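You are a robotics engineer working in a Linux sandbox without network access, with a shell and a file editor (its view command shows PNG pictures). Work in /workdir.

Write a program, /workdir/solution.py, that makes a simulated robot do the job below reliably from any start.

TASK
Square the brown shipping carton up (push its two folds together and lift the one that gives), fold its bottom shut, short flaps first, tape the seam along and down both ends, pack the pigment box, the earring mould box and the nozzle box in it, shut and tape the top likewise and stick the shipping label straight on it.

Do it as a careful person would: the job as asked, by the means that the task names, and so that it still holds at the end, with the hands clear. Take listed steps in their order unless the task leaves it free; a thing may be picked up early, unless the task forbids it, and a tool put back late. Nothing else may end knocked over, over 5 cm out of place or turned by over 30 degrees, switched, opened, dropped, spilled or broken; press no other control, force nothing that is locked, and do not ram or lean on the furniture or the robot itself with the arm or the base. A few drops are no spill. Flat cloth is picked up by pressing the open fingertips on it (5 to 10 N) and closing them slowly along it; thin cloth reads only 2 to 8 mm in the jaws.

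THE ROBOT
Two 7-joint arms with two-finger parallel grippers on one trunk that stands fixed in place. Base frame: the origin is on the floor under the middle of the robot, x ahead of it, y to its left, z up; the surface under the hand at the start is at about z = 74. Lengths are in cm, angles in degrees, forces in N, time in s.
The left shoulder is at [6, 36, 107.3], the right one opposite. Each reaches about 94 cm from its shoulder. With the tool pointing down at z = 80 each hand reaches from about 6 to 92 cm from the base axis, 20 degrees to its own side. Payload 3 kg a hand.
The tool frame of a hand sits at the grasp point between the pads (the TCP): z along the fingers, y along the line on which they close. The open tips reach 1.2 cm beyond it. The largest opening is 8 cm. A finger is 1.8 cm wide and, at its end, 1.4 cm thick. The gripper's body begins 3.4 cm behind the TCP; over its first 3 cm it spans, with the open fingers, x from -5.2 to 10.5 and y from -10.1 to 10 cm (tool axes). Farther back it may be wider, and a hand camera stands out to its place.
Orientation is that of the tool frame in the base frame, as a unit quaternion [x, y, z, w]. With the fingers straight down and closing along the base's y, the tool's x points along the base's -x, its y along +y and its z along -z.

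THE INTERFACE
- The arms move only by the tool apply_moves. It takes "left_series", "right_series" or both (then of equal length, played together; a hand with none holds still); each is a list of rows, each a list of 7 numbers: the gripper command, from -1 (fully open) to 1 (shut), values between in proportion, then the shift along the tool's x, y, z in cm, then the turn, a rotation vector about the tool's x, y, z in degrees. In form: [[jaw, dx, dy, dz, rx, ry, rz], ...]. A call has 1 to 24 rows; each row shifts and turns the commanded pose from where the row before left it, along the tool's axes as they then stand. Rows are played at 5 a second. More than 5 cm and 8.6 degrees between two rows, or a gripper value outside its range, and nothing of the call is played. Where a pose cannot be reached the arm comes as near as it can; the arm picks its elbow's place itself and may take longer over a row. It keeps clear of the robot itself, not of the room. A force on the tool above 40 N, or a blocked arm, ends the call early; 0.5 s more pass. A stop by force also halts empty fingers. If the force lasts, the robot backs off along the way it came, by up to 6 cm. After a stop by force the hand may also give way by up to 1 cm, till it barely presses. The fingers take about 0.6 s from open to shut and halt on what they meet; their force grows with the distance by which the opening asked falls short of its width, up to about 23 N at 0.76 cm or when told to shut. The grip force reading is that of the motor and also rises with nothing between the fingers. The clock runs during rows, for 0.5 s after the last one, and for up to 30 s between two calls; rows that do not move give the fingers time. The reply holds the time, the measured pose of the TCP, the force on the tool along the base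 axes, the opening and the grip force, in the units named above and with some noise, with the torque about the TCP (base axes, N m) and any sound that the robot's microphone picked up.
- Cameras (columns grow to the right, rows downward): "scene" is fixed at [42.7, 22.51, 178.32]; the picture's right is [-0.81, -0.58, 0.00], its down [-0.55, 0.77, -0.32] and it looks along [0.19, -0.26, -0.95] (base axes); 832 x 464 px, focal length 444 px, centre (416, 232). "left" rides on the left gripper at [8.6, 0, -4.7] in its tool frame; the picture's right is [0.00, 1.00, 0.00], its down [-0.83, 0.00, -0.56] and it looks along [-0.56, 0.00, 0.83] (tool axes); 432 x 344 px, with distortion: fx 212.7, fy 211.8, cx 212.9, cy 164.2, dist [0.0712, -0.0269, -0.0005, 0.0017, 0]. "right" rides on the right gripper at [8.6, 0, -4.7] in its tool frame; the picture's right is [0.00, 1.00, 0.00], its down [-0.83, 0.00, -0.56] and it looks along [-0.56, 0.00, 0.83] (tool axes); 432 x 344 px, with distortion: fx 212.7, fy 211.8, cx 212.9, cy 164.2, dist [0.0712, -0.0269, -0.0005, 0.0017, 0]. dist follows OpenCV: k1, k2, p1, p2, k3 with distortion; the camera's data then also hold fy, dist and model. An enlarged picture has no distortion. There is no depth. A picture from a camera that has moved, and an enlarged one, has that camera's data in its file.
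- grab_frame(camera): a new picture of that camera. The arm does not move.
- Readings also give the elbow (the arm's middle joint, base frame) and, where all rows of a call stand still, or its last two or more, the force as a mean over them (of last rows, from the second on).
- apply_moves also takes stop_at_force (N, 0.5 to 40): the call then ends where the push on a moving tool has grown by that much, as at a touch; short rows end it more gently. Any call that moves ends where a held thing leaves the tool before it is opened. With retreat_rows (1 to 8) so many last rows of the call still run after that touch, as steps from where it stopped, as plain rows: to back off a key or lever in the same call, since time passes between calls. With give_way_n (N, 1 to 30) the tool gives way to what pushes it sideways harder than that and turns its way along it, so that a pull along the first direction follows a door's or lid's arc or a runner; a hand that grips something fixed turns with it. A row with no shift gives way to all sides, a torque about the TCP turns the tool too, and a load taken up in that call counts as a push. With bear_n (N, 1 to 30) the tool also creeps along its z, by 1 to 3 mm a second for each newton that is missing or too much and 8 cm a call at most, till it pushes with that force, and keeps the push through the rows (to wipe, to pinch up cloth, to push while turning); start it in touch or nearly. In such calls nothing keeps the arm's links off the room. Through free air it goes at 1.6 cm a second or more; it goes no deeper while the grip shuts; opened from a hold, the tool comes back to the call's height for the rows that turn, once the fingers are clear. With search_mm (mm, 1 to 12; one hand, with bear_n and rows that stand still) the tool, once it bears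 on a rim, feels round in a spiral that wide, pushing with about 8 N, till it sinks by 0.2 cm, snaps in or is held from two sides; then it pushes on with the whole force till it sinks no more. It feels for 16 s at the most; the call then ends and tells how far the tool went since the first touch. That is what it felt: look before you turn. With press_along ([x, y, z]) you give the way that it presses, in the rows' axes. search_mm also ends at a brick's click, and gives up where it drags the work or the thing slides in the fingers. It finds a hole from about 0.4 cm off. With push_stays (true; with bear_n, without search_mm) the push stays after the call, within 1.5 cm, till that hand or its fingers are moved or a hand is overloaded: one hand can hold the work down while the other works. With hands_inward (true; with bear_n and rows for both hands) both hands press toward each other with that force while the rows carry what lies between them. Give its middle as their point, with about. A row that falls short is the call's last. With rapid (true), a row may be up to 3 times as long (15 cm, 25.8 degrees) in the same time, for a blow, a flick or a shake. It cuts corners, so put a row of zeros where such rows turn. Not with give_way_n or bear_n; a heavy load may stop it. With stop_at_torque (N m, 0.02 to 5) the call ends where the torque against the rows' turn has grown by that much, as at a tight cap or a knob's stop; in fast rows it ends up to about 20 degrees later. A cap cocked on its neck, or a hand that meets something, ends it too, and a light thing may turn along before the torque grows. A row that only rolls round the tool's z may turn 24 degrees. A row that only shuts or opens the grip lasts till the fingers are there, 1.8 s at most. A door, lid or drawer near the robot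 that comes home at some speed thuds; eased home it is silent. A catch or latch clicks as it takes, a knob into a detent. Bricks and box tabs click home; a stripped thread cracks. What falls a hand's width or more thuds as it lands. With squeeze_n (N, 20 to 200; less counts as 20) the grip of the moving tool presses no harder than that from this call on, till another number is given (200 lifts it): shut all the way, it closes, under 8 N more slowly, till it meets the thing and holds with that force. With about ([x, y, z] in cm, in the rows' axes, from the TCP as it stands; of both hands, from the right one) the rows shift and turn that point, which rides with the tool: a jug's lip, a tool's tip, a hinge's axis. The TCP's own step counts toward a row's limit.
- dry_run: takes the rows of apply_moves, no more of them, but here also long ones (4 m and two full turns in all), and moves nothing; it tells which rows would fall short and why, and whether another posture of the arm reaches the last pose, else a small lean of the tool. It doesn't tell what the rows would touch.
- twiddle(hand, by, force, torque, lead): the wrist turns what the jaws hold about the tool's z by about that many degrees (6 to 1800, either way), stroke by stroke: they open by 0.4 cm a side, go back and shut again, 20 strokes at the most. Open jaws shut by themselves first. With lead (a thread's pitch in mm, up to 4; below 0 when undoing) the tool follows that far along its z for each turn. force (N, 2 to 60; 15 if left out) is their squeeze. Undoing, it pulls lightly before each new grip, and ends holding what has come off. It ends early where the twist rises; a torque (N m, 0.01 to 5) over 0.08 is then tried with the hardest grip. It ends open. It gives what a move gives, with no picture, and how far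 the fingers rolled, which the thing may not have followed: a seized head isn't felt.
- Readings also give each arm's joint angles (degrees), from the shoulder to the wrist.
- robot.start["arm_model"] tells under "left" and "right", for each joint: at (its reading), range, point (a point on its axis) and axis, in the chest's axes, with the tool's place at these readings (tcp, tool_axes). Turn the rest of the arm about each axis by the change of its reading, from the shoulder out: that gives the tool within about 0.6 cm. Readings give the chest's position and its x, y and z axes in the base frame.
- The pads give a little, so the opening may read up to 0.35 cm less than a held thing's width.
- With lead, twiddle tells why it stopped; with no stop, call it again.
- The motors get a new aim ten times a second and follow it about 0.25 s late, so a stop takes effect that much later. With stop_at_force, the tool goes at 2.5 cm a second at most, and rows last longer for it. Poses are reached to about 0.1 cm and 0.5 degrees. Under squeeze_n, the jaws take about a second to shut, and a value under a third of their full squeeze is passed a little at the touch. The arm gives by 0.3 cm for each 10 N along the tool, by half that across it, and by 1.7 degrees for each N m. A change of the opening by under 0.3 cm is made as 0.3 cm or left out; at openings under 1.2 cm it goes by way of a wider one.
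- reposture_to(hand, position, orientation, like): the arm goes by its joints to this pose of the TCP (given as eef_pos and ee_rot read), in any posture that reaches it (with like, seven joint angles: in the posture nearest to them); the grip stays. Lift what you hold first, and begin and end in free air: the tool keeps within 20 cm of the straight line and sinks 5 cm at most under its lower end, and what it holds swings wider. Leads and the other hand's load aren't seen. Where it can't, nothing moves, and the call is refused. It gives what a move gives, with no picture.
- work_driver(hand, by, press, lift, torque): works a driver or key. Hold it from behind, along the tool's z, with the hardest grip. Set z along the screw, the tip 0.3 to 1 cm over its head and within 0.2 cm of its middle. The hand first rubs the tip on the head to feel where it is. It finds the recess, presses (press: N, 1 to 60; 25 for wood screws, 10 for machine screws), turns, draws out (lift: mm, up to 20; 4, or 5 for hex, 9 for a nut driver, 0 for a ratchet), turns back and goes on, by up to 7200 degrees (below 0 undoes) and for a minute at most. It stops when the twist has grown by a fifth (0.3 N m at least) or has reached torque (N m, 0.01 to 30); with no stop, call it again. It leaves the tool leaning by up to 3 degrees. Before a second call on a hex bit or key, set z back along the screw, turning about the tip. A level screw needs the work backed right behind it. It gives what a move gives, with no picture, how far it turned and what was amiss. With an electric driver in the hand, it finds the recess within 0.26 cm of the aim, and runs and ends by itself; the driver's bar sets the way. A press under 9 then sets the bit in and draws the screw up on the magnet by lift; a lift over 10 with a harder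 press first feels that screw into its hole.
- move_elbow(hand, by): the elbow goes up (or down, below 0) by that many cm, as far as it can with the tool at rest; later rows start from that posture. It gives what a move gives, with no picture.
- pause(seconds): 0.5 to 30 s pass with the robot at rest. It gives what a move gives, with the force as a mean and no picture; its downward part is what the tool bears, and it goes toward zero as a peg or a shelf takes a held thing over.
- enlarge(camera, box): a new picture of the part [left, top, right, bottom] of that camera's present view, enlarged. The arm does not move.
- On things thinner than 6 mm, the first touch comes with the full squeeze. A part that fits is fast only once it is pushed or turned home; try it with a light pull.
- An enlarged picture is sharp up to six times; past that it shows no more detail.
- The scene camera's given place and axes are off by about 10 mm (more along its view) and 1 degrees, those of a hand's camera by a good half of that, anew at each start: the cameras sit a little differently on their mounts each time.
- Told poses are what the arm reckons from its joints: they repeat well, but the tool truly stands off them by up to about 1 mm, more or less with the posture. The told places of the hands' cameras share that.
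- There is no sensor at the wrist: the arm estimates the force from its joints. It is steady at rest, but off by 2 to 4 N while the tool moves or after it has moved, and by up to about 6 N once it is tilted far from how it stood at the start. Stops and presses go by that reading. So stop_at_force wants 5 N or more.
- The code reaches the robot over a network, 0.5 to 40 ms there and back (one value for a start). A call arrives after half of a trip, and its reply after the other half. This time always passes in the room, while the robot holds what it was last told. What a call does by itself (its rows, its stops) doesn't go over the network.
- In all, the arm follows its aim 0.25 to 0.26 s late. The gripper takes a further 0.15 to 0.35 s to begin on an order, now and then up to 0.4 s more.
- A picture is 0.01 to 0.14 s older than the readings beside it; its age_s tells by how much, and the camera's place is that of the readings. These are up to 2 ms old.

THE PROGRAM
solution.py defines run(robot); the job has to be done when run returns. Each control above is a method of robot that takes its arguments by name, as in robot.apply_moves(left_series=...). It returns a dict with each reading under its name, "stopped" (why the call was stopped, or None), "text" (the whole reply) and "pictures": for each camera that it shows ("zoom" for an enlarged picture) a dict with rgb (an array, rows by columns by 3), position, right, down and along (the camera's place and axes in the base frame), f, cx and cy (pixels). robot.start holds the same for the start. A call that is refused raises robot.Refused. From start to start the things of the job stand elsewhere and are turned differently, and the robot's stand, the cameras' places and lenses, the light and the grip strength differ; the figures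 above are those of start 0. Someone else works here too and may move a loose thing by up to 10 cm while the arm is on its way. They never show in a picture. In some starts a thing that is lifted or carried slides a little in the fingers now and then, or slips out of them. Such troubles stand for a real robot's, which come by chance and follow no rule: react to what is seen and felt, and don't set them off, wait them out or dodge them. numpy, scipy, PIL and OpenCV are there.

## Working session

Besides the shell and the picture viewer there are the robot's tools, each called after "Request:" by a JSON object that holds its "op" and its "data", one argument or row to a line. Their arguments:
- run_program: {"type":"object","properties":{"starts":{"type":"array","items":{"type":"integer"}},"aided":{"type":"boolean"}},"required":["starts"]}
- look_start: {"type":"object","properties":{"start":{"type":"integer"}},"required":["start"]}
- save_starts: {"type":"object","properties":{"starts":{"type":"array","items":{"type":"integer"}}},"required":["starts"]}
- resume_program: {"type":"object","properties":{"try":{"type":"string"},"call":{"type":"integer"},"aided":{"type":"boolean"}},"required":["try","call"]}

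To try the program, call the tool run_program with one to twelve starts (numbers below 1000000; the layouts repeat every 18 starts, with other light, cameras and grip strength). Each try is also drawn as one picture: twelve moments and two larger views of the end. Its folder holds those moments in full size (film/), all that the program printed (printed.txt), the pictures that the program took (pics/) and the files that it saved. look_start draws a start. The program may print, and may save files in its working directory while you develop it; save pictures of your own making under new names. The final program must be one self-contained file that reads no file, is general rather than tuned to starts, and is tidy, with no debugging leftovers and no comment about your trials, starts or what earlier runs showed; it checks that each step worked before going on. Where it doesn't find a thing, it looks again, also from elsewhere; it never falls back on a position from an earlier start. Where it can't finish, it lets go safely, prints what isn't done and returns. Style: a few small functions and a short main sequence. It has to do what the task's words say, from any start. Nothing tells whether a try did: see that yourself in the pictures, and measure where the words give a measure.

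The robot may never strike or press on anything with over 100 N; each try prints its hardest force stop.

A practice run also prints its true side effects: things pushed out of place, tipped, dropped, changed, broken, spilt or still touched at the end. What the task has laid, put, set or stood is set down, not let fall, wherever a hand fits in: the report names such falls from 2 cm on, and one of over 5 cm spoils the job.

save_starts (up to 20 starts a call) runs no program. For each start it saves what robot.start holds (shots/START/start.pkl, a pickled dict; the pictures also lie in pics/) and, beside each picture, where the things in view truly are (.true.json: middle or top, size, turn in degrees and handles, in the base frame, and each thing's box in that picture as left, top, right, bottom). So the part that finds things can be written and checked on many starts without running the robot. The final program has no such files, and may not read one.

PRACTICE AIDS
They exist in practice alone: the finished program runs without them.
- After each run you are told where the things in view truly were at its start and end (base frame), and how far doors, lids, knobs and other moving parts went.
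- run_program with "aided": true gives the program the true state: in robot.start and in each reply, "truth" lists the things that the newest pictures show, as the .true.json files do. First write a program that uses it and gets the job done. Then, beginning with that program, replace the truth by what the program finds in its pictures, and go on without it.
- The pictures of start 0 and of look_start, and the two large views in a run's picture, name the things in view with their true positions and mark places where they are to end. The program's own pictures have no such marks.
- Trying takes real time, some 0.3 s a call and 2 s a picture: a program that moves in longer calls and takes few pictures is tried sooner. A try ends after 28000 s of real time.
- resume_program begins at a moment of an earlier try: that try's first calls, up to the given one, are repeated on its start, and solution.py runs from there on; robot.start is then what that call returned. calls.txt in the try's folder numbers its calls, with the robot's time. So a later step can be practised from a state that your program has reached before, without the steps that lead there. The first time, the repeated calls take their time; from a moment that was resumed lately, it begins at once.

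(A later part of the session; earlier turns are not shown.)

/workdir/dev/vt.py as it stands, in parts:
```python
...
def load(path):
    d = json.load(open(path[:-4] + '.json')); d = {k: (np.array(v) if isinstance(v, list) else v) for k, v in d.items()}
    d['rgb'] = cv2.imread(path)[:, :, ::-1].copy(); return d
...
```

Request:
{"op": "run_program", "data": {
  "starts": [0],
  "aided": true
}}

```text
start 0: the program ran to its end; ended at 30 s after 15 calls; force stops 0; side effects: none; picture: runs/016_start0/film.png
truly, at the start (base frame, cm): brown shipping carton middle [59.3, -1.7, 74.2], turned -77.0 degrees; pigment box middle [82.2, -18.5, 75.7], turned 136.0 degrees; brown shipping carton inside top [55.0, -2.7, 81.3], turned -77.0 degrees; earring mould box middle [79.6, -34.5, 75.5], turned -104.0 degrees; nozzle box middle [77.2, 0.9, 75.4], turned -175.0 degrees; shipping label middle [67.2, 40.7, 81.5], turned -118.0 degrees; brown shipping carton back bottom flap middle [54.0, -17.3, 75.1], turned to 0.0 degrees (shut 90.0, open 0.0); brown shipping carton back wall middle [62.4, -15.4, 75.1], turned to 178.0 degrees (shut 90.0, open 0.0); brown shipping carton back top flap middle [70.8, -13.5, 75.1], turned to 0.0 degrees (shut 90.0, open 0.0); red tape gun middle [63.8, 21.2, 76.9], turned 4.0 degrees; brown shipping carton front bottom flap middle [50.9, -3.6, 74.2], turned to 0.0 degrees (shut 90.0, open 0.0); brown shipping carton left bottom flap middle [50.6, -0.6, 74.8], turned to 0.0 degrees (shut 90.0, open 0.0); brown shipping carton left wall middle [58.7, 1.2, 74.8], turned to 2.0 degrees (shut 90.0, open 0.0); brown shipping carton left top flap middle [66.7, 3.0, 74.8], turned to 0.0 degrees (shut 90.0, open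 0.0); brown shipping carton front top flap middle [67.8, 0.2, 74.2], turned to 0.0 degrees (shut 90.0, open 0.0); label feeder middle [70.3, 39.0, 77.7], turned -118.0 degrees
truly, at the end (base frame, cm): brown shipping carton middle [59.5, -3.3, 74.2], turned -77.0 degrees; pigment box middle [82.2, -18.5, 75.7], turned 136.0 degrees; brown shipping carton inside top [55.2, -4.3, 81.3], turned -77.0 degrees; earring mould box middle [79.6, -34.5, 75.5], turned -104.0 degrees; nozzle box middle [77.2, 0.9, 75.4], turned -175.0 degrees; shipping label middle [67.2, 40.7, 81.5], turned -118.0 degrees; brown shipping carton back wall middle [62.3, -15.3, 81.1], turned to 152.3 degrees (shut 90.0, open 0.0); brown shipping carton back top flap middle [70.7, -13.4, 81.1], turned to 0.0 degrees (shut 90.0, open 0.0); brown shipping carton back bottom flap middle [53.9, -17.3, 81.1], turned to 0.0 degrees (shut 90.0, open 0.0); brown shipping carton right wall middle [63.2, -19.2, 77.5], turned to 27.7 degrees (shut 90.0, open 0.0); brown shipping carton left wall middle [58.6, 0.5, 77.8], turned to 27.7 degrees (shut 90.0, open 0.0); red tape gun middle [63.8, 21.2, 76.9], turned 4.0 degrees; brown shipping carton right top flap middle [71.2, -17.3, 77.5], turned to -0.0 degrees (shut 90.0, open 0.0); brown shipping carton right bottom flap middle [55.1, -21.0, 77.5], turned to -0.0 degrees (shut 90.0, open 0.0); brown shipping carton left top flap middle [66.7, 2.4, 77.8], turned to 0.0 degrees (shut 90.0, open 0.0); brown shipping carton left bottom flap middle [50.6, -1.3, 77.8], turned to 0.0 degrees (shut 90.0, open 0.0)
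truly, parts that move: brown shipping carton back bottom flap turns from 90 (shut) to 0 (open) degrees: 0 at the start, 0 to 0 on the way, 0 at the end; brown shipping carton back wall turns from 90 (shut) to 0 (open) degrees: 178 at the start, 101.5 to 178 on the way, 152.3 at the end; brown shipping carton back top flap turns from 90 (shut) to 0 (open) degrees: 0 at the start, 0 to 0 on the way, 0 at the end; brown shipping carton front bottom flap turns from 90 (shut) to 0 (open) degrees: 0 at the start, 0 to 0.2 on the way, 0.2 at the end; brown shipping carton left bottom flap turns from 90 (shut) to 0 (open) degrees: 0 at the start, 0 to 0 on the way, 0 at the end; brown shipping carton left wall turns from 90 (shut) to 0 (open) degrees: 2 at the start, 2 to 78.6 on the way, 27.7 at the end; brown shipping carton left top flap turns from 90 (shut) to 0 (open) degrees: 0 at the start, 0 to 0 on the way, 0 at the end; brown shipping carton front top flap turns from 90 (shut) to 0 (open) degrees: 0 at the start, 0 to 0 on the way, 0 at the end
push FR 14.1 -0.4 FL -12.8 0.7 LW 2.1 tilt 0 u 0.1
15 FR 11.8 0.9 FL -11.8 0.3 LW 15.3 tilt 0 u 0.1
30 FR 5.9 1.5 FL -8.7 -1.2 LW 30.2 tilt 0 u 1.4
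55 FR 3.2 0.8 FL -5.1 0.5 LW 55.1 tilt 0 u 8.1
70 FR 7.5 0.0 FL -5.4 4.2 LW 61.7 tilt 1 u 6.8
85 FR 5.3 0.1 FL -11.4 7.8 LW 78.6 tilt 0 u 6.8
left off FR -1.0 0.9 FL -0.3 -0.6 LW 27.7 tilt 0 u 1.6
100 FR 0.5 0.5 FL -0.9 -0.5 LW 27.7 tilt 0 u 1.6
120 FR 1.8 -0.1 FL -0.3 -0.4 LW 27.7 tilt 0 u 1.6
145.0 FR -0.6 0.5 FL -0.5 -0.3 LW 27.7 tilt 0 u 1.6
back FR -2.3 -1.0 FL -0.5 -1.1 LW 27.7 tilt 0 u 1.6
off FR -1.3 -0.8 FL -0.8 -0.8 LW 27.7 tilt 0 u 1.6
```

```bash
cd /workdir; ls dev runs; cat dev/lib.py; cat dev/steps.py; cat dev/e7.py; cat dev/mk.sh
```

```text
dev:
e1.py
e2.py
e3.py
e4.py
e5.py
e6.py
e7.py
gunlib.py
kin.py
lib.py
mk.sh
mont.py
steps.py
vt.py

runs:
002_start0
003_start0
004_start0
005_start0
006_start0
007_start0
008_start0
009_start0
010_start0
011_start0
012_start0
013_start0
014_start0
015_start0
015_start4
016_start0
import numpy as np, cv2
from scipy.spatial.transform import Rotation as Rot
np.set_printoptions(precision=2, suppress=True, linewidth=160)
TABLE = 74.0
X, Y, Z = np.eye(3)
def unit(v):
    v = np.asarray(v, float); return v / np.linalg.norm(v)
def turn(axis, deg):
    return Rot.from_rotvec(unit(axis) * np.radians(deg)).as_matrix()
def frame(z, y=None, x=None):
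    z = unit(z)
    if y is not None:
        x = unit(np.cross(y, z))
    else:
        x = unit(np.asarray(x, float) - z * np.dot(x, z))
    return np.column_stack([x, np.cross(z, x), z])
def heading(deg):
    return np.array([np.cos(np.radians(deg)), np.sin(np.radians(deg)), 0.0])
DOWN = frame(-Z, y=Y)
CAM_AT = np.array([8.6, 0, -4.7]); CAM_AXES = np.column_stack([[0, 1, 0], [-.8282, 0, -.5605], [-.5605, 0, .8282]])

class Bot:
    def __init__(s, robot):
        s.r = robot; s.last = robot.start; s.aim = {}; s.jaw = {}; s.truth = {}
        s.note(robot.start)
        for h in ('left', 'right'):
            s.aim[h] = s.pose(h)
            s.jaw[h] = -1.0 if s.last[h + '_finger_gap'] > 7.5 else 1.0
    def note(s, r):
        if 'left_eef_pos' in r:
            s.last = r
            extra = [l for l in r['text'].split('\n') if not l.startswith(('time_s', 'left_', 'right_', 'chest', 'left joints allow', 'right joints allow', 'stops so far'))]
            if extra: print('  >>', ' / '.join(extra)[:300])
        if r.get('truth'): s.last_truth = r['truth']
        for t in r.get('truth') or []: s.truth[t['name'].replace('brown shipping ', '')] = t
        return r
    def pose(s, h):
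        return np.array(s.last[h + '_eef_pos'], float), Rot.from_quat(s.last[h + '_ee_rot']).as_matrix()
    def force(s, h): return np.array(s.last[h + '_ft_force'])
    def gap(s, h): return s.last[h + '_finger_gap']
    def joints(s, h): return np.array(s.last[h + '_joint angles'])
    def goto(s, h, p, R, like=None):
        kw = {} if like is None else dict(like=[float(a) for a in like])
        r = s.note(s.r.reposture_to(hand=h, position=[float(a) for a in p], orientation=[float(a) for a in Rot.from_matrix(R).as_quat()], **kw))
        s.aim[h] = s.pose(h); return r
    def play(s, poses, hold=0, **kw):
        """poses: hand -> list of (p, R, jaw), one per row"""
        n = max(len(v) for v in poses.values())
        poses = {h: list(v) + [v[-1]] * (n - len(v) + hold) for h, v in poses.items()}
        n += hold
        for i in range(0, n, 24):
            args = {}
            for h, seq in poses.items():
                p, R = s.base(h); rows = []
                for q, Q, jaw in seq[i:i + 24]:
                    rows.append([float(jaw), *map(float, R.T @ (q - p)), *map(float, Rot.from_matrix(R.T @ Q).as_rotvec(degrees=True))])
                    p, R = q, Q
                args[h + '_series'] = rows; s.aim[h] = (p, R); s.jaw[h] = jaw
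            r = s.note(s.r.apply_moves(**args, **kw))
            if r['stopped']:
                for h in poses: s.aim[h] = s.pose(h)
                return r
        return r
    def base(s, h): return s.aim[h]
    def move(s, step=4.0, deg=7.5, hold=0, left=None, right=None, **kw):
        """left/right: list of waypoints (p, R[, jaw]); waypoints of the two hands are played in step"""
        ways = {h: (w if isinstance(w, list) else [w]) for h, w in (('left', left), ('right', right)) if w is not None}
        cur = {h: (*s.base(h), s.jaw[h]) for h in ways}; out = {h: [] for h in ways}
        for k in range(max(len(w) for w in ways.values())):
            tgt = {}
            for h, w in ways.items():
                t = w[min(k, len(w) - 1)]
                tgt[h] = (cur[h][0] if t[0] is None else np.asarray(t[0], float), cur[h][1] if t[1] is None else t[1], t[2] if len(t) > 2 else cur[h][2])
            rv = {h: Rot.from_matrix(cur[h][1].T @ tgt[h][1]).as_rotvec() for h in ways}
            n = max(1, *(int(np.ceil(max(np.linalg.norm(tgt[h][0] - cur[h][0]) / step, np.degrees(np.linalg.norm(rv[h])) / deg) - 1e-6)) for h in ways))
            for h in ways:
                for i in range(1, n + 1):
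                    out[h].append((cur[h][0] + (tgt[h][0] - cur[h][0]) * i / n, cur[h][1] @ Rot.from_rotvec(rv[h] * i / n).as_matrix(), tgt[h][2]))
            cur = tgt
        return s.play(out, hold=hold, **kw)
    def grip(s, h, jaw, rows=4, **kw):
        return s.play({h: [(*s.base(h), jaw)] * rows}, **kw)
    def shot(s, cam='scene'):
        return s.note(s.r.grab_frame(camera=cam))['pictures'][cam]
    def zoom(s, cam, box):
        return s.note(s.r.enlarge(camera=cam, box=[int(round(b)) for b in box]))['pictures']['zoom']
    def show(s, tag='', hands=('left', 'right')):
        print(tag, 't', s.last['time_s'], *[f"| {h[0]} p {s.pose(h)[0]} err {s.pose(h)[0]-s.aim[h][0]} {np.degrees(Rot.from_matrix(s.pose(h)[1].T@s.aim[h][1]).magnitude()):.1f}deg F {s.force(h)} gap {s.gap(h)}" for h in hands])

def project(pic, P):
    d = np.asarray(P, float) - pic['position']
    x, y = d @ pic['right'] / (d @ pic['along']), d @ pic['down'] / (d @ pic['along'])
    if 'dist' in pic:
        k1, k2, p1, p2, k3 = pic['dist']; r2 = x * x + y * y; g = 1 + k1 * r2 + k2 * r2 ** 2 + k3 * r2 ** 3
        x, y = x * g + 2 * p1 * x * y + p2 * (r2 + 2 * x * x), y * g + p1 * (r2 + 2 * y * y) + 2 * p2 * x * y
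    return np.stack([x * pic['f'] + pic['cx'], y * pic.get('fy', pic['f']) + pic['cy']], -1)
def view_pose(target, along, dist, right):
    along = unit(along); right = unit(np.asarray(right, float) - along * np.dot(right, along))
    R = np.column_stack([right, np.cross(along, right), along]) @ CAM_AXES.T
    R = Rot.from_matrix(R).as_matrix()
    return np.asarray(target, float) - along * dist - R @ CAM_AT, R
def jaw_for(gap): return float(np.clip(1 - gap / 4.0, -1, 1))
def angles(b, tag='', shot=False):
    if shot: b.shot()
    T = {t['name'].replace('brown shipping carton', 'c'): t for t in b.last_truth}
    s = ' '.join(f"{''.join(w[0] for w in n.split()[1:]).upper()}={t['now']:.0f}" for n, t in sorted(T.items()) if 'now' in t)
    c = T.get('c'); i = T.get('c inside')
    print(tag, s, '| c', c and (c['centre'], c['yaw'], c['tilt']), '| in', i and (i['top'], i['yaw']))
HANDS = ('left', 'right')
LONG, SHORT, HIGH, FLAP, CARD = 20.0, 14.0, 10.1, 7.0, 0.36
def edge_pose(point, R, side=-1):
    """tool pose whose fingertip edge (on the side of the tool's x given) lies at point"""
    return point - R @ [0.9 * side, 0, 1.2], R
def sync(b):
    for h in HANDS: b.aim[h] = b.pose(h)
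def square_up(b, c, u, shift=8.0, over=145):
    v = np.cross(Z, u); j = jaw_for(5.5)
    def left(du, z=.38, tilt=6): return *edge_pose(c + (du - 10) * u + z * Z, turn(v, -tilt) @ frame(-Z, x=-u)), j
    def right(f, press, s=0, tilt=15, dz=0):
        f = np.radians(f)
        return *edge_pose(c + (10 + 14 * np.cos(f) - press + s) * u + (CARD + 14 * np.sin(f) + dz) * Z, turn(v, tilt) @ frame(-Z, x=u)), j
    def log(tag):
        T = b.truth
        print(tag, 'FR %.1f %.1f FL %.1f %.1f' % (b.force('right')@u, b.force('right')[2], b.force('left')@u, b.force('left')[2]), 'LW', T['carton left wall']['now'], 'tilt', T['carton']['tilt'], 'u %.1f' % ((T['carton']['centre'] - c) @ u))
    b.move(left=[left(-1.2, 12), left(-1.2, 2)], right=[right(2, -1.2, dz=12), right(2, -1.2, dz=1.5)])
    b.move(left=[left(-1, .6), left(-.3, .6), left(-.2), left(.65)], right=[right(2, -1), right(2, -.3), right(2, -.2), right(2, .65)], step=.6, hold=1); log('push'); b.shot()
    b.move(left=[left(.65), left(.6)], right=[right(8, .65), right(15, .6)], step=.4, hold=2); log('15')
    def both(f):
        s = shift * np.clip((f - 25) / 30, 0, 1); k = np.interp(f, [15, 30, 50, 70], [.55, .3, .25, 0]); r = np.radians(f)
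        back = max(0, 4.0 - 6.2 / np.tan(r) + .36 / np.sin(r))
        return left(s + k - back, np.interp(f, [15, 25], [.38, .5]), np.interp(f, [15, 25], [6, 3])), right(f, k, s, np.interp(f, [45, 80], [15, 3]), np.interp(f, [55, 75], [0, -.35]))
    for fs in ([20, 25, 30], [35, 40, 45, 50, 55], [60, 65, 70], [75, 80, 85]):
        L, R = zip(*map(both, fs)); b.move(left=list(L), right=list(R), step=1.2, hold=1); log(fs[-1])
    b.move(left=[left(shift - 7, 2), left(shift - 12, 16)], step=3, hold=1); log('left off')
    for fs in ([90, 95, 100], [105, 110, 115, 120], np.linspace(125, over, 5)):
        b.move(right=[right(f, 0, shift, 0, np.interp(f, [90, 110, 130], [-.35, -.1, .3])) for f in fs], step=1.2, hold=2); log(fs[-1])
    b.move(right=[right(f, 0, shift, 0, np.interp(f, [100, 115, 130], [1.5, .6, .3])) for f in np.linspace(over, 100, 9)], step=1.5, hold=1); log('back')
    b.move(right=right(90, 0, shift, 0, 6), step=1.5, hold=2); log('off')
def run(robot):
    b = Bot(robot); T = b.truth
    if 'carton' not in T:
        b.move(right=(b.aim['right'][0] + [0,-12,5], None)); b.shot()
    c = np.array(T['carton']['centre']); c[2] = TABLE; u = heading(T['carton']['yaw'])
    square_up(b, c, u); b.shot()
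#!/bin/bash
# usage: mk.sh file...   builds /workdir/solution.py from lib.py and the given files
cd /workdir/dev; cat lib.py "$@" > ../solution.py; python3 -m py_compile ../solution.py && echo built
```

View /workdir/start0/pics/000_scene.png

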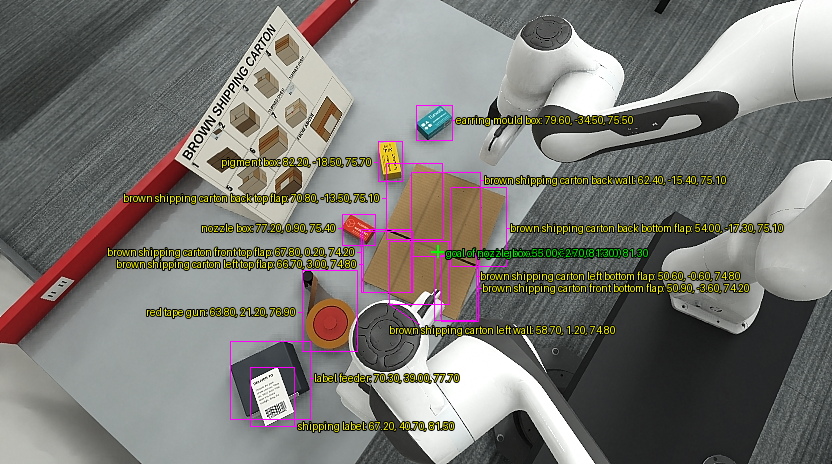

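```bash
cd /workdir; ls -lt pics | head -50; cat dev/e3.py dev/e4.py dev/e6.py dev/gunlib.py; cat dev/kin.py | head -80
```

```text
total 12144
-rw-r--r-- 1 agent agent 1544985 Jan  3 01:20 m.png
-rw-r--r-- 1 agent agent 3558209 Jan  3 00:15 m2.png
-rw-r--r-- 1 agent agent 3691657 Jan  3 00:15 m1.png
-rw-r--r-- 1 agent agent 3629955 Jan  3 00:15 m0.png
def run(robot):
    b = Bot(robot)
    c = np.array(b.truth['carton']['centre']); c[2] = TABLE; u = heading(b.truth['carton']['yaw']); v = np.cross(Z, u)
    j = jaw_for(5.5); EDGE = np.array([-0.9, 0, 1.2])
    LW = lambda: b.truth['carton left wall']['now']
    def log(tag):
        T = b.truth; eR = b.pose('right')[0] + b.pose('right')[1]@EDGE - c; eL = b.pose('left')[0] + b.pose('left')[1]@EDGE - c
        print(tag, 'R %.1f %.1f L %.1f %.1f' % (eR@u, eR[2], eL@u, eL[2]), 'FR %.1f %.1f FL %.1f %.1f' % (b.force('right')@u, b.force('right')[2], b.force('left')@u, b.force('left')[2]), 'LW', LW(), 'tilt', T['carton']['tilt'])
    def L(du, z, tilt=8): R = turn(v, -tilt)@frame(-Z, x=-u); return c + (du-10)*u + z*Z - R@EDGE, R, j
    def Rr(du, z, tilt=15): R = turn(v, tilt)@frame(-Z, x=u); return c + (24+du)*u + z*Z - R@EDGE, R, j
    def RA(f, k, s=0, tilt=15, dz=0): f = np.radians(f); return Rr(14*np.cos(f)-14-k+s, .37+14*np.sin(f)+dz, tilt)
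    b.move(left=[L(-1, 15), L(-1, 2)], right=[Rr(1, 15), Rr(1, 2)])
    b.shot()
    b.move(left=L(-.5, .35), right=RA(2, -.5), step=1)
    for k in (.4, .6, .8, 1.0, 1.2):
        b.move(left=L(k, .35), right=RA(2, k), step=.3)
        b.move(left=L(k, .35), right=RA(8, k), step=.3, hold=2); log(k)
        if LW() > 5: break
    for f, k in [(15, .5), (25, .4), (35, .3), (45, .3)]:
        b.move(left=L(k, .35), right=RA(f, k), step=.5, hold=2); log('arc %d' % f)
    for f, k, s, t, tr in [(55, .3, 3, 12, 10), (65, .3, 6, 18, 5), (75, .3, 8, 24, 0), (85, .3, 9, 27, 0)]:
        b.move(left=L(k+s, .2+1.8*np.sin(np.radians(t)), t), right=RA(f, k, s, tr, -.3), step=.5, hold=2); log('arc %d' % f)
    angles(b, shot=True)
    for f in (80, 75, 70, 65, 60, 50, 40):
        b.move(right=RA(f, -.3, s, 0, -.3), step=.5, hold=2); log('back %d' % f)
    b.note(robot.pause(seconds=10)); log('paused')
    angles(b, shot=True)
def run(robot):
    b = Bot(robot); j = jaw_for(5.5); b.jaw = {'left': j, 'right': j}
    u = heading(b.truth['carton']['yaw']); v = np.cross(Z, u); EDGE = np.array([-0.9, 0, 1.2])
    LW = lambda: b.truth['carton left wall']['now']
    def log(tag):
        T = b.truth
        print(tag, 'FR %.1f %.1f FL %.1f %.1f' % (b.force('right')@u, b.force('right')[2], b.force('left')@u, b.force('left')[2]), 'LW', LW(), 'tilt', T['carton']['tilt'], T['carton']['centre'])
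    def RA(f, k, tilt=0, dz=0):
        f = np.radians(f); R = turn(v, tilt)@frame(-Z, x=u)
        return c + (10+14*np.cos(f)-k)*u + (.37+14*np.sin(f)+dz)*Z - R@EDGE, R, j
    log('start')
    p, R = b.aim['right']
    b.move(right=[(p+.5*u+1*Z, R), (p+1*u+5*Z, R)], step=.5, hold=2); log('released')
    for k in range(2):
        b.note(robot.pause(seconds=5)); log('paused')
    b.aim['right'] = b.pose('right')
    b.move(left=(b.aim['left'][0]-.5*u, None), hold=2); b.aim['left'] = b.pose('left'); log('left off')
    b.shot()
    b.move(left=(b.aim['left'][0]+.5*u, None))
    for top in (100, 110, 120):
        c = np.array(b.truth['carton']['centre']); c[2] = TABLE; f = LW()
        b.move(right=[RA(f, -1, dz=3), RA(f, -1, dz=0.1)], step=1)
        for g in list(np.arange(f, top, 10))+[top]:
            b.move(right=RA(g, .2, dz=0.1), step=.7, hold=2); log('  push %d' % g)
        p, R = b.aim['right']
        b.move(right=[(p+.5*u+1*Z, R), (p+1*u+5*Z, R)], step=.5, hold=2); log('released')
    b.shot()
def run(robot):
    b = Bot(robot); T = b.truth; b.jaw['left'] = 1; b.shot()
    c = np.array([59.3,-1.7,74]); u = heading(-77); v = np.cross(Z, u)
    r0, G0 = gun_true(b); print(r0, G0[:,0])
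    def gp(s, z, th):
        G = turn(v, th)@np.column_stack([-Z, u, -v]); R = G@G0.T
        return c + s*u + z*Z - R@r0, R, 1
    def log(tag):
        r, G = gun_true(b); p, R = b.pose('left'); w = p + R@r - c; F = b.force('left')
        print(tag, 'roller u,v,z', np.array([w@u, w@v, w[2]]), 'in tool', r, 'F', np.array([F@u, F@v, F[2]]), 'Mv %.2f' % (np.array(b.last['left_wrist_torque'])@v), 'gap', b.gap('left'), b.last['text'].count('sound') and [l for l in b.last['text'].split('\n') if 'sound' in l] or '')
    b.goto('right', *view_pose(c+12*u+2*Z, -u-0.55*Z+.1*v, 44, -v))
    b.move(left=gp(16, 14, -10), step=3, deg=6, hold=2); b.show('up', ['left']); print(b.joints('left')); b.shot(); log('up')
    r0, G0 = gun_true(b)
    b.move(left=gp(16, 3.5, -10), step=2, hold=3); log('near'); zoom_at(b, 'right', c+14*u+2*Z, 45)
    for z in (2.6, 2.4, 2.2, 2.0, 1.8):
        b.move(left=gp(16, z, -10), step=.3, hold=3); log(z)
    zoom_at(b, 'right', c+14*u+2*Z, 45)
    for s in (15, 13, 10, 6):
        b.move(left=gp(s, z, -10), step=.6, hold=3); log('s %d' % s)
    zoom_at(b, 'right', c+12*u+2*Z, 45)
    for th in (10, 25, 35, 45):
        b.move(left=gp(s, z, th), step=.6, deg=3, hold=3); log('th %d' % th)
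    zoom_at(b, 'right', c+10*u+2*Z, 45)
    for z in (3, 5, 8):
        b.move(left=gp(s, z, th), step=.5, hold=3); log('z %d' % z)
    zoom_at(b, 'right', c+10*u+3*Z, 45); look_at(b, 'scene', c+10*u, 100)
ROLLER = np.array([14.15, -5.05, 0.0])
def gun_true(b, h='left'):
    """roller centre and gun axes (a, c, n) in the tool frame, from the truth"""
    t = b.truth['red tape gun']; p, R = b.pose(h)
    cen = R.T@(np.array(t['centre'])-p); d = cen - R.T@(np.array(t['handles'][0])-p)
    c = Y*np.sign(d[1]); a = unit(d - c*(d@c)); G = np.column_stack([a, c, np.cross(a, c)])
    return cen + G@ROLLER, G
def look_at(b, h, P, half):
    pic = b.shot(h); x, y = project(pic, P); return b.zoom(h, [max(0,x-half), max(0,y-half*.8), min(pic['rgb'].shape[1], x+half), min(pic['rgb'].shape[0], y+half*.8)])
def zoom_at(b, h, P, half):
    p, R = b.pose(h); A = R@CAM_AXES
    x, y = project(dict(position=p+R@CAM_AT, right=A[:,0], down=A[:,1], along=A[:,2], f=212.7, cx=213, cy=164), P)
    x = np.clip(x, half, 432-half); y = np.clip(y, half*.8, 344-half*.8)
    return b.zoom(h, [x-half, y-half*.8, x+half, y+half*.8])
import pickle, numpy as np
from scipy.spatial.transform import Rotation as Rot
_s = pickle.load(open('/workdir/shots/0/start.pkl', 'rb'))
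class Arm:
    def __init__(s, model, chest):
        s.at = np.array(model['at']); s.lim = np.array(model['range']); s.pt = np.array(model['point']) + chest
        s.ax = np.array(model['axis']); s.ax /= np.linalg.norm(s.ax, axis=1)[:, None]
        s.tcp = np.array(model['tcp']) + chest; s.R = Rot.from_matrix(np.array(model['tool_axes']).T).as_matrix()
        s.K = [np.array([[0, -a[2], a[1]], [a[2], 0, -a[0]], [-a[1], a[0], 0]]) for a in s.ax]; s.K2 = [k @ k for k in s.K]
    def fk(s, q):
        R, t = np.eye(3), np.zeros(3); pts, axs = [], []
        for i, d in enumerate(np.radians(q - s.at)):
            pts.append(R @ s.pt[i] + t); axs.append(R @ s.ax[i])
            Q = np.eye(3) + np.sin(d) * s.K[i] + (1 - np.cos(d)) * s.K2[i]
            t = t + R @ (s.pt[i] - Q @ s.pt[i]); R = R @ Q
        return R @ s.tcp + t, R @ s.R, np.array(pts), np.array(axs)
    def ik(s, p, R, q, iters=60, centre=0.05):
        q = np.array(q, float); mid = s.lim.mean(1); half = (s.lim[:, 1] - s.lim[:, 0]) / 2
        for it in range(iters):
            a, A, pts, axs = s.fk(q)
            e = np.r_[(p - a) / 30, Rot.from_matrix(R @ A.T).as_rotvec()]
            if np.linalg.norm(e) < 1e-3 and it > 3: break
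            J = np.vstack([np.cross(axs, a - pts).T / 30, axs.T])
            Ji = J.T @ np.linalg.inv(J @ J.T + 1e-3 * np.eye(6))
            n = (q - mid) / half
            dq = Ji @ e + (np.eye(7) - Ji @ J) @ (-centre * n ** 5 * 4)
            q = np.clip(q + np.degrees(dq * min(1, 0.4 / np.abs(dq).max())), s.lim[:, 0] + 1, s.lim[:, 1] - 1)
        return q, np.linalg.norm(e)
    def margin(s, q): return np.minimum(q - s.lim[:, 0], s.lim[:, 1] - q).min()
ARM = {h: Arm(_s['arm_model'][h], np.array(_s['chest position'])) for h in ('left', 'right')}
```

```bash
cd /workdir; ls runs/002_start0/pics runs/003_start0/pics runs/004_start0/pics | head -80; cat dev/e1.py; cat dev/mont.py; python3 -c "
import json;d=json.load(open('shots/0/pics/000_scene.true.json'));
for t in (d if isinstance(d,list) else d.get('things',d)): print(t)"
```

```text
runs/002_start0/pics:
000_left.json
000_left.png
000_right.json
000_right.png
000_scene.json
000_scene.png
003_scene.json
003_scene.png
004_zoom.json
004_zoom.png
005_zoom.json
005_zoom.png
006_zoom.json
006_zoom.png
007_zoom.json
007_zoom.png
008_zoom.json
008_zoom.png
009_zoom.json
009_zoom.png
010_zoom.json
010_zoom.png

runs/003_start0/pics:
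000_left.json
000_left.png
000_right.json
000_right.png
000_scene.json
000_scene.png
006_left.json
006_left.png
007_zoom.json
007_zoom.png
014_left.json
014_left.png
015_zoom.json
015_zoom.png
024_left.json
024_left.png
025_zoom.json
025_zoom.png

runs/004_start0/pics:
000_left.json
000_left.png
000_right.json
000_right.png
000_scene.json
000_scene.png
def run(robot):
    b = Bot(robot)
    g = np.array(b.truth['red tape gun']['centre']); yaw = b.truth['red tape gun']['yaw']
    a = heading(yaw); c = heading(yaw + 90)
    b.goto('right', [35,-55,115], DOWN)
    nose = g + 13*a - 4.5*c
    for tgt, al, d, rt in [(g, -Z, 32, Y), (nose, -Z, 24, Y), (nose, -Z-0.9*c, 24, -X), (nose, -Z+0.9*c, 24, X), (nose, -Z-0.45*a, 26, Y), (nose, -Z+0.9*a, 26, Y)]:
        p, R = view_pose(tgt, al, d, rt)
        try:
            b.goto('left', b.pose('left')[0]*[1,1,0]+[0,0,106], b.pose('left')[1])
            b.goto('left', p*[1,1,0]+[0,0,106], R)
            b.move(left=(p, R))
        except robot.Refused as e:
            print('refused', e); continue
        b.show('look', ['left']); print(b.joints('left'), list(b.last.get('pictures', {})))
        b.shot('left')
        b.zoom('left', [213-70, 164-56, 213+70, 164+56] if d < 30 else [213-140,164-112,213+140,164+112])
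import sys, glob, cv2, numpy as np
# usage: mont.py out cols width files...
out, cols, w = sys.argv[1], int(sys.argv[2]), int(sys.argv[3]); ims = []
for f in sys.argv[4:]:
    im = cv2.imread(f); im = cv2.resize(im, (w, int(im.shape[0] * w / im.shape[1])), interpolation=cv2.INTER_AREA if w < im.shape[1] else cv2.INTER_CUBIC)
    cv2.putText(im, f.split('/')[-1][:-4], (4, 14), 0, 0.5, (255, 0, 255), 1); ims.append(im)
rows = []
for i in range(0, len(ims), cols):
    r = ims[i:i + cols]; h = max(a.shape[0] for a in r); row = np.zeros((h, w * cols, 3), np.uint8)
    for j, a in enumerate(r): row[:a.shape[0], j * w:(j + 1) * w] = a
    rows.append(row)
cv2.imwrite('/workdir/pics/' + out + '.png', np.vstack(rows))
{'name': 'brown shipping carton', 'centre': [59.3, -1.7, 74.2], 'size': [20.0, 10.1, 0.4], 'yaw': -77.0, 'tilt': 0, 'foot_top_z': [74.0, 74.3]}
{'name': 'pigment box', 'centre': [82.2, -18.5, 75.7], 'size': [9.0, 4.5, 3.5], 'yaw': 136.0, 'tilt': 0, 'foot_top_z': [74.0, 77.5], 'box': [378, 141, 402, 181]}
{'name': 'brown shipping carton inside', 'top': [55.0, -2.7, 81.3], 'size': [18.8, 12.8], 'yaw': -77.0}
{'name': 'earring mould box', 'centre': [79.6, -34.5, 75.5], 'size': [8.5, 4.8, 3.0], 'yaw': -104.0, 'tilt': 0, 'foot_top_z': [74.0, 77.0], 'box': [416, 105, 452, 140]}
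{'name': 'nozzle box', 'centre': [77.2, 0.9, 75.4], 'size': [7.0, 4.0, 2.8], 'yaw': -175.0, 'tilt': 0, 'foot_top_z': [74.0, 76.8], 'box': [342, 214, 375, 245]}
{'name': 'shipping label', 'centre': [67.2, 40.7, 81.5], 'size': [6.0, 9.5, 0.0], 'yaw': -118.0, 'tilt': 0, 'foot_top_z': [81.4, 81.6], 'box': [250, 367, 294, 426]}
{'name': 'brown shipping carton back bottom flap', 'centre': [54.0, -17.3, 75.1], 'handles': [[52.0, -21.0, 75.1]], 'moves': 'turns', 'axis': [0.22, -0.98, 0.0], 'pivot': [57.5, -16.5, 75.1], 'now': 0.0, 'shut_open': [90.0, 0.0], 'box': [451, 187, 506, 266]}
{'name': 'brown shipping carton back wall', 'centre': [62.4, -15.4, 75.1], 'moves': 'turns', 'axis': [-0.98, -0.22, 0.0], 'pivot': [64.6, -25.1, 74.9], 'now': 178.0, 'shut_open': [90.0, 0.0], 'box': [411, 172, 480, 256]}
{'name': 'brown shipping carton back top flap', 'centre': [70.8, -13.5, 75.1], 'handles': [[73.5, -12.9, 75.1]], 'moves': 'turns', 'axis': [-0.22, 0.98, 0.0], 'pivot': [67.3, -14.3, 75.1], 'now': 0.0, 'shut_open': [90.0, 0.0], 'box': [386, 163, 442, 239]}
{'name': 'red tape gun', 'centre': [63.8, 21.2, 76.9], 'size': [30.7, 12.5, 5.8], 'yaw': 4.0, 'tilt': 0, 'foot_top_z': [74.0, 79.8], 'handles': [[54.6, 18.7, 76.9]], 'box': [302, 270, 357, 351]}
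{'name': 'brown shipping carton front bottom flap', 'centre': [50.9, -3.6, 74.2], 'handles': [[47.5, -1.1, 74.2]], 'moves': 'turns', 'axis': [-0.22, 0.98, 0.0], 'pivot': [54.4, -2.8, 74.2], 'now': 0.0, 'shut_open': [90.0, 0.0], 'box': [441, 255, 478, 321]}
{'name': 'brown shipping carton left bottom flap', 'centre': [50.6, -0.6, 74.8], 'handles': [[48.5, -3.4, 74.9]], 'moves': 'turns', 'axis': [0.22, -0.97, 0.03], 'pivot': [54.1, 0.2, 74.8], 'now': 0.0, 'shut_open': [90.0, 0.0], 'box': [434, 256, 476, 320]}
{'name': 'brown shipping carton left wall', 'centre': [58.7, 1.2, 74.8], 'moves': 'turns', 'axis': [-0.98, -0.22, 0.0], 'pivot': [60.2, -5.6, 74.9], 'now': 2.0, 'shut_open': [90.0, 0.0], 'box': [389, 241, 449, 304]}
{'name': 'brown shipping carton left top flap', 'centre': [66.7, 3.0, 74.8], 'handles': [[69.4, 3.6, 74.8]], 'moves': 'turns', 'axis': [-0.22, 0.97, -0.03], 'pivot': [63.2, 2.2, 74.8], 'now': 0.0, 'shut_open': [90.0, 0.0], 'box': [363, 231, 412, 292]}
{'name': 'brown shipping carton front top flap', 'centre': [67.8, 0.2, 74.2], 'handles': [[70.4, 0.8, 74.2]], 'moves': 'turns', 'axis': [0.22, -0.98, 0.0], 'pivot': [64.3, -0.6, 74.2], 'now': 0.0, 'shut_open': [90.0, 0.0], 'box': [361, 229, 411, 292]}
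{'name': 'label feeder', 'centre': [70.3, 39.0, 77.7], 'size': [12.0, 11.8, 7.5], 'yaw': -118.0, 'tilt': 0, 'foot_top_z': [74.0, 81.5], 'box': [230, 341, 310, 419]}
```

```bash
cd /workdir; python3 dev/mont.py m 3 640 runs/002_start0/pics/00[4-9]_zoom.png runs/002_start0/pics/010_zoom.png; ls runs/005_start0/pics runs/006_start0/pics
```

```text
runs/005_start0/pics:
000_left.json
000_left.png
000_right.json
000_right.png
000_scene.json
000_scene.png
003_right.json
003_right.png
004_zoom.json
004_zoom.png
007_zoom.json
007_zoom.png
010_zoom.json
010_zoom.png
012_zoom.json
012_zoom.png
014_zoom.json
014_zoom.png

runs/006_start0/pics:
000_left.json
000_left.png
000_right.json
000_right.png
000_scene.json
000_scene.png
005_scene.json
005_scene.png
012_right.json
012_right.png
013_left.json
013_left.png
014_scene.json
014_scene.png
```

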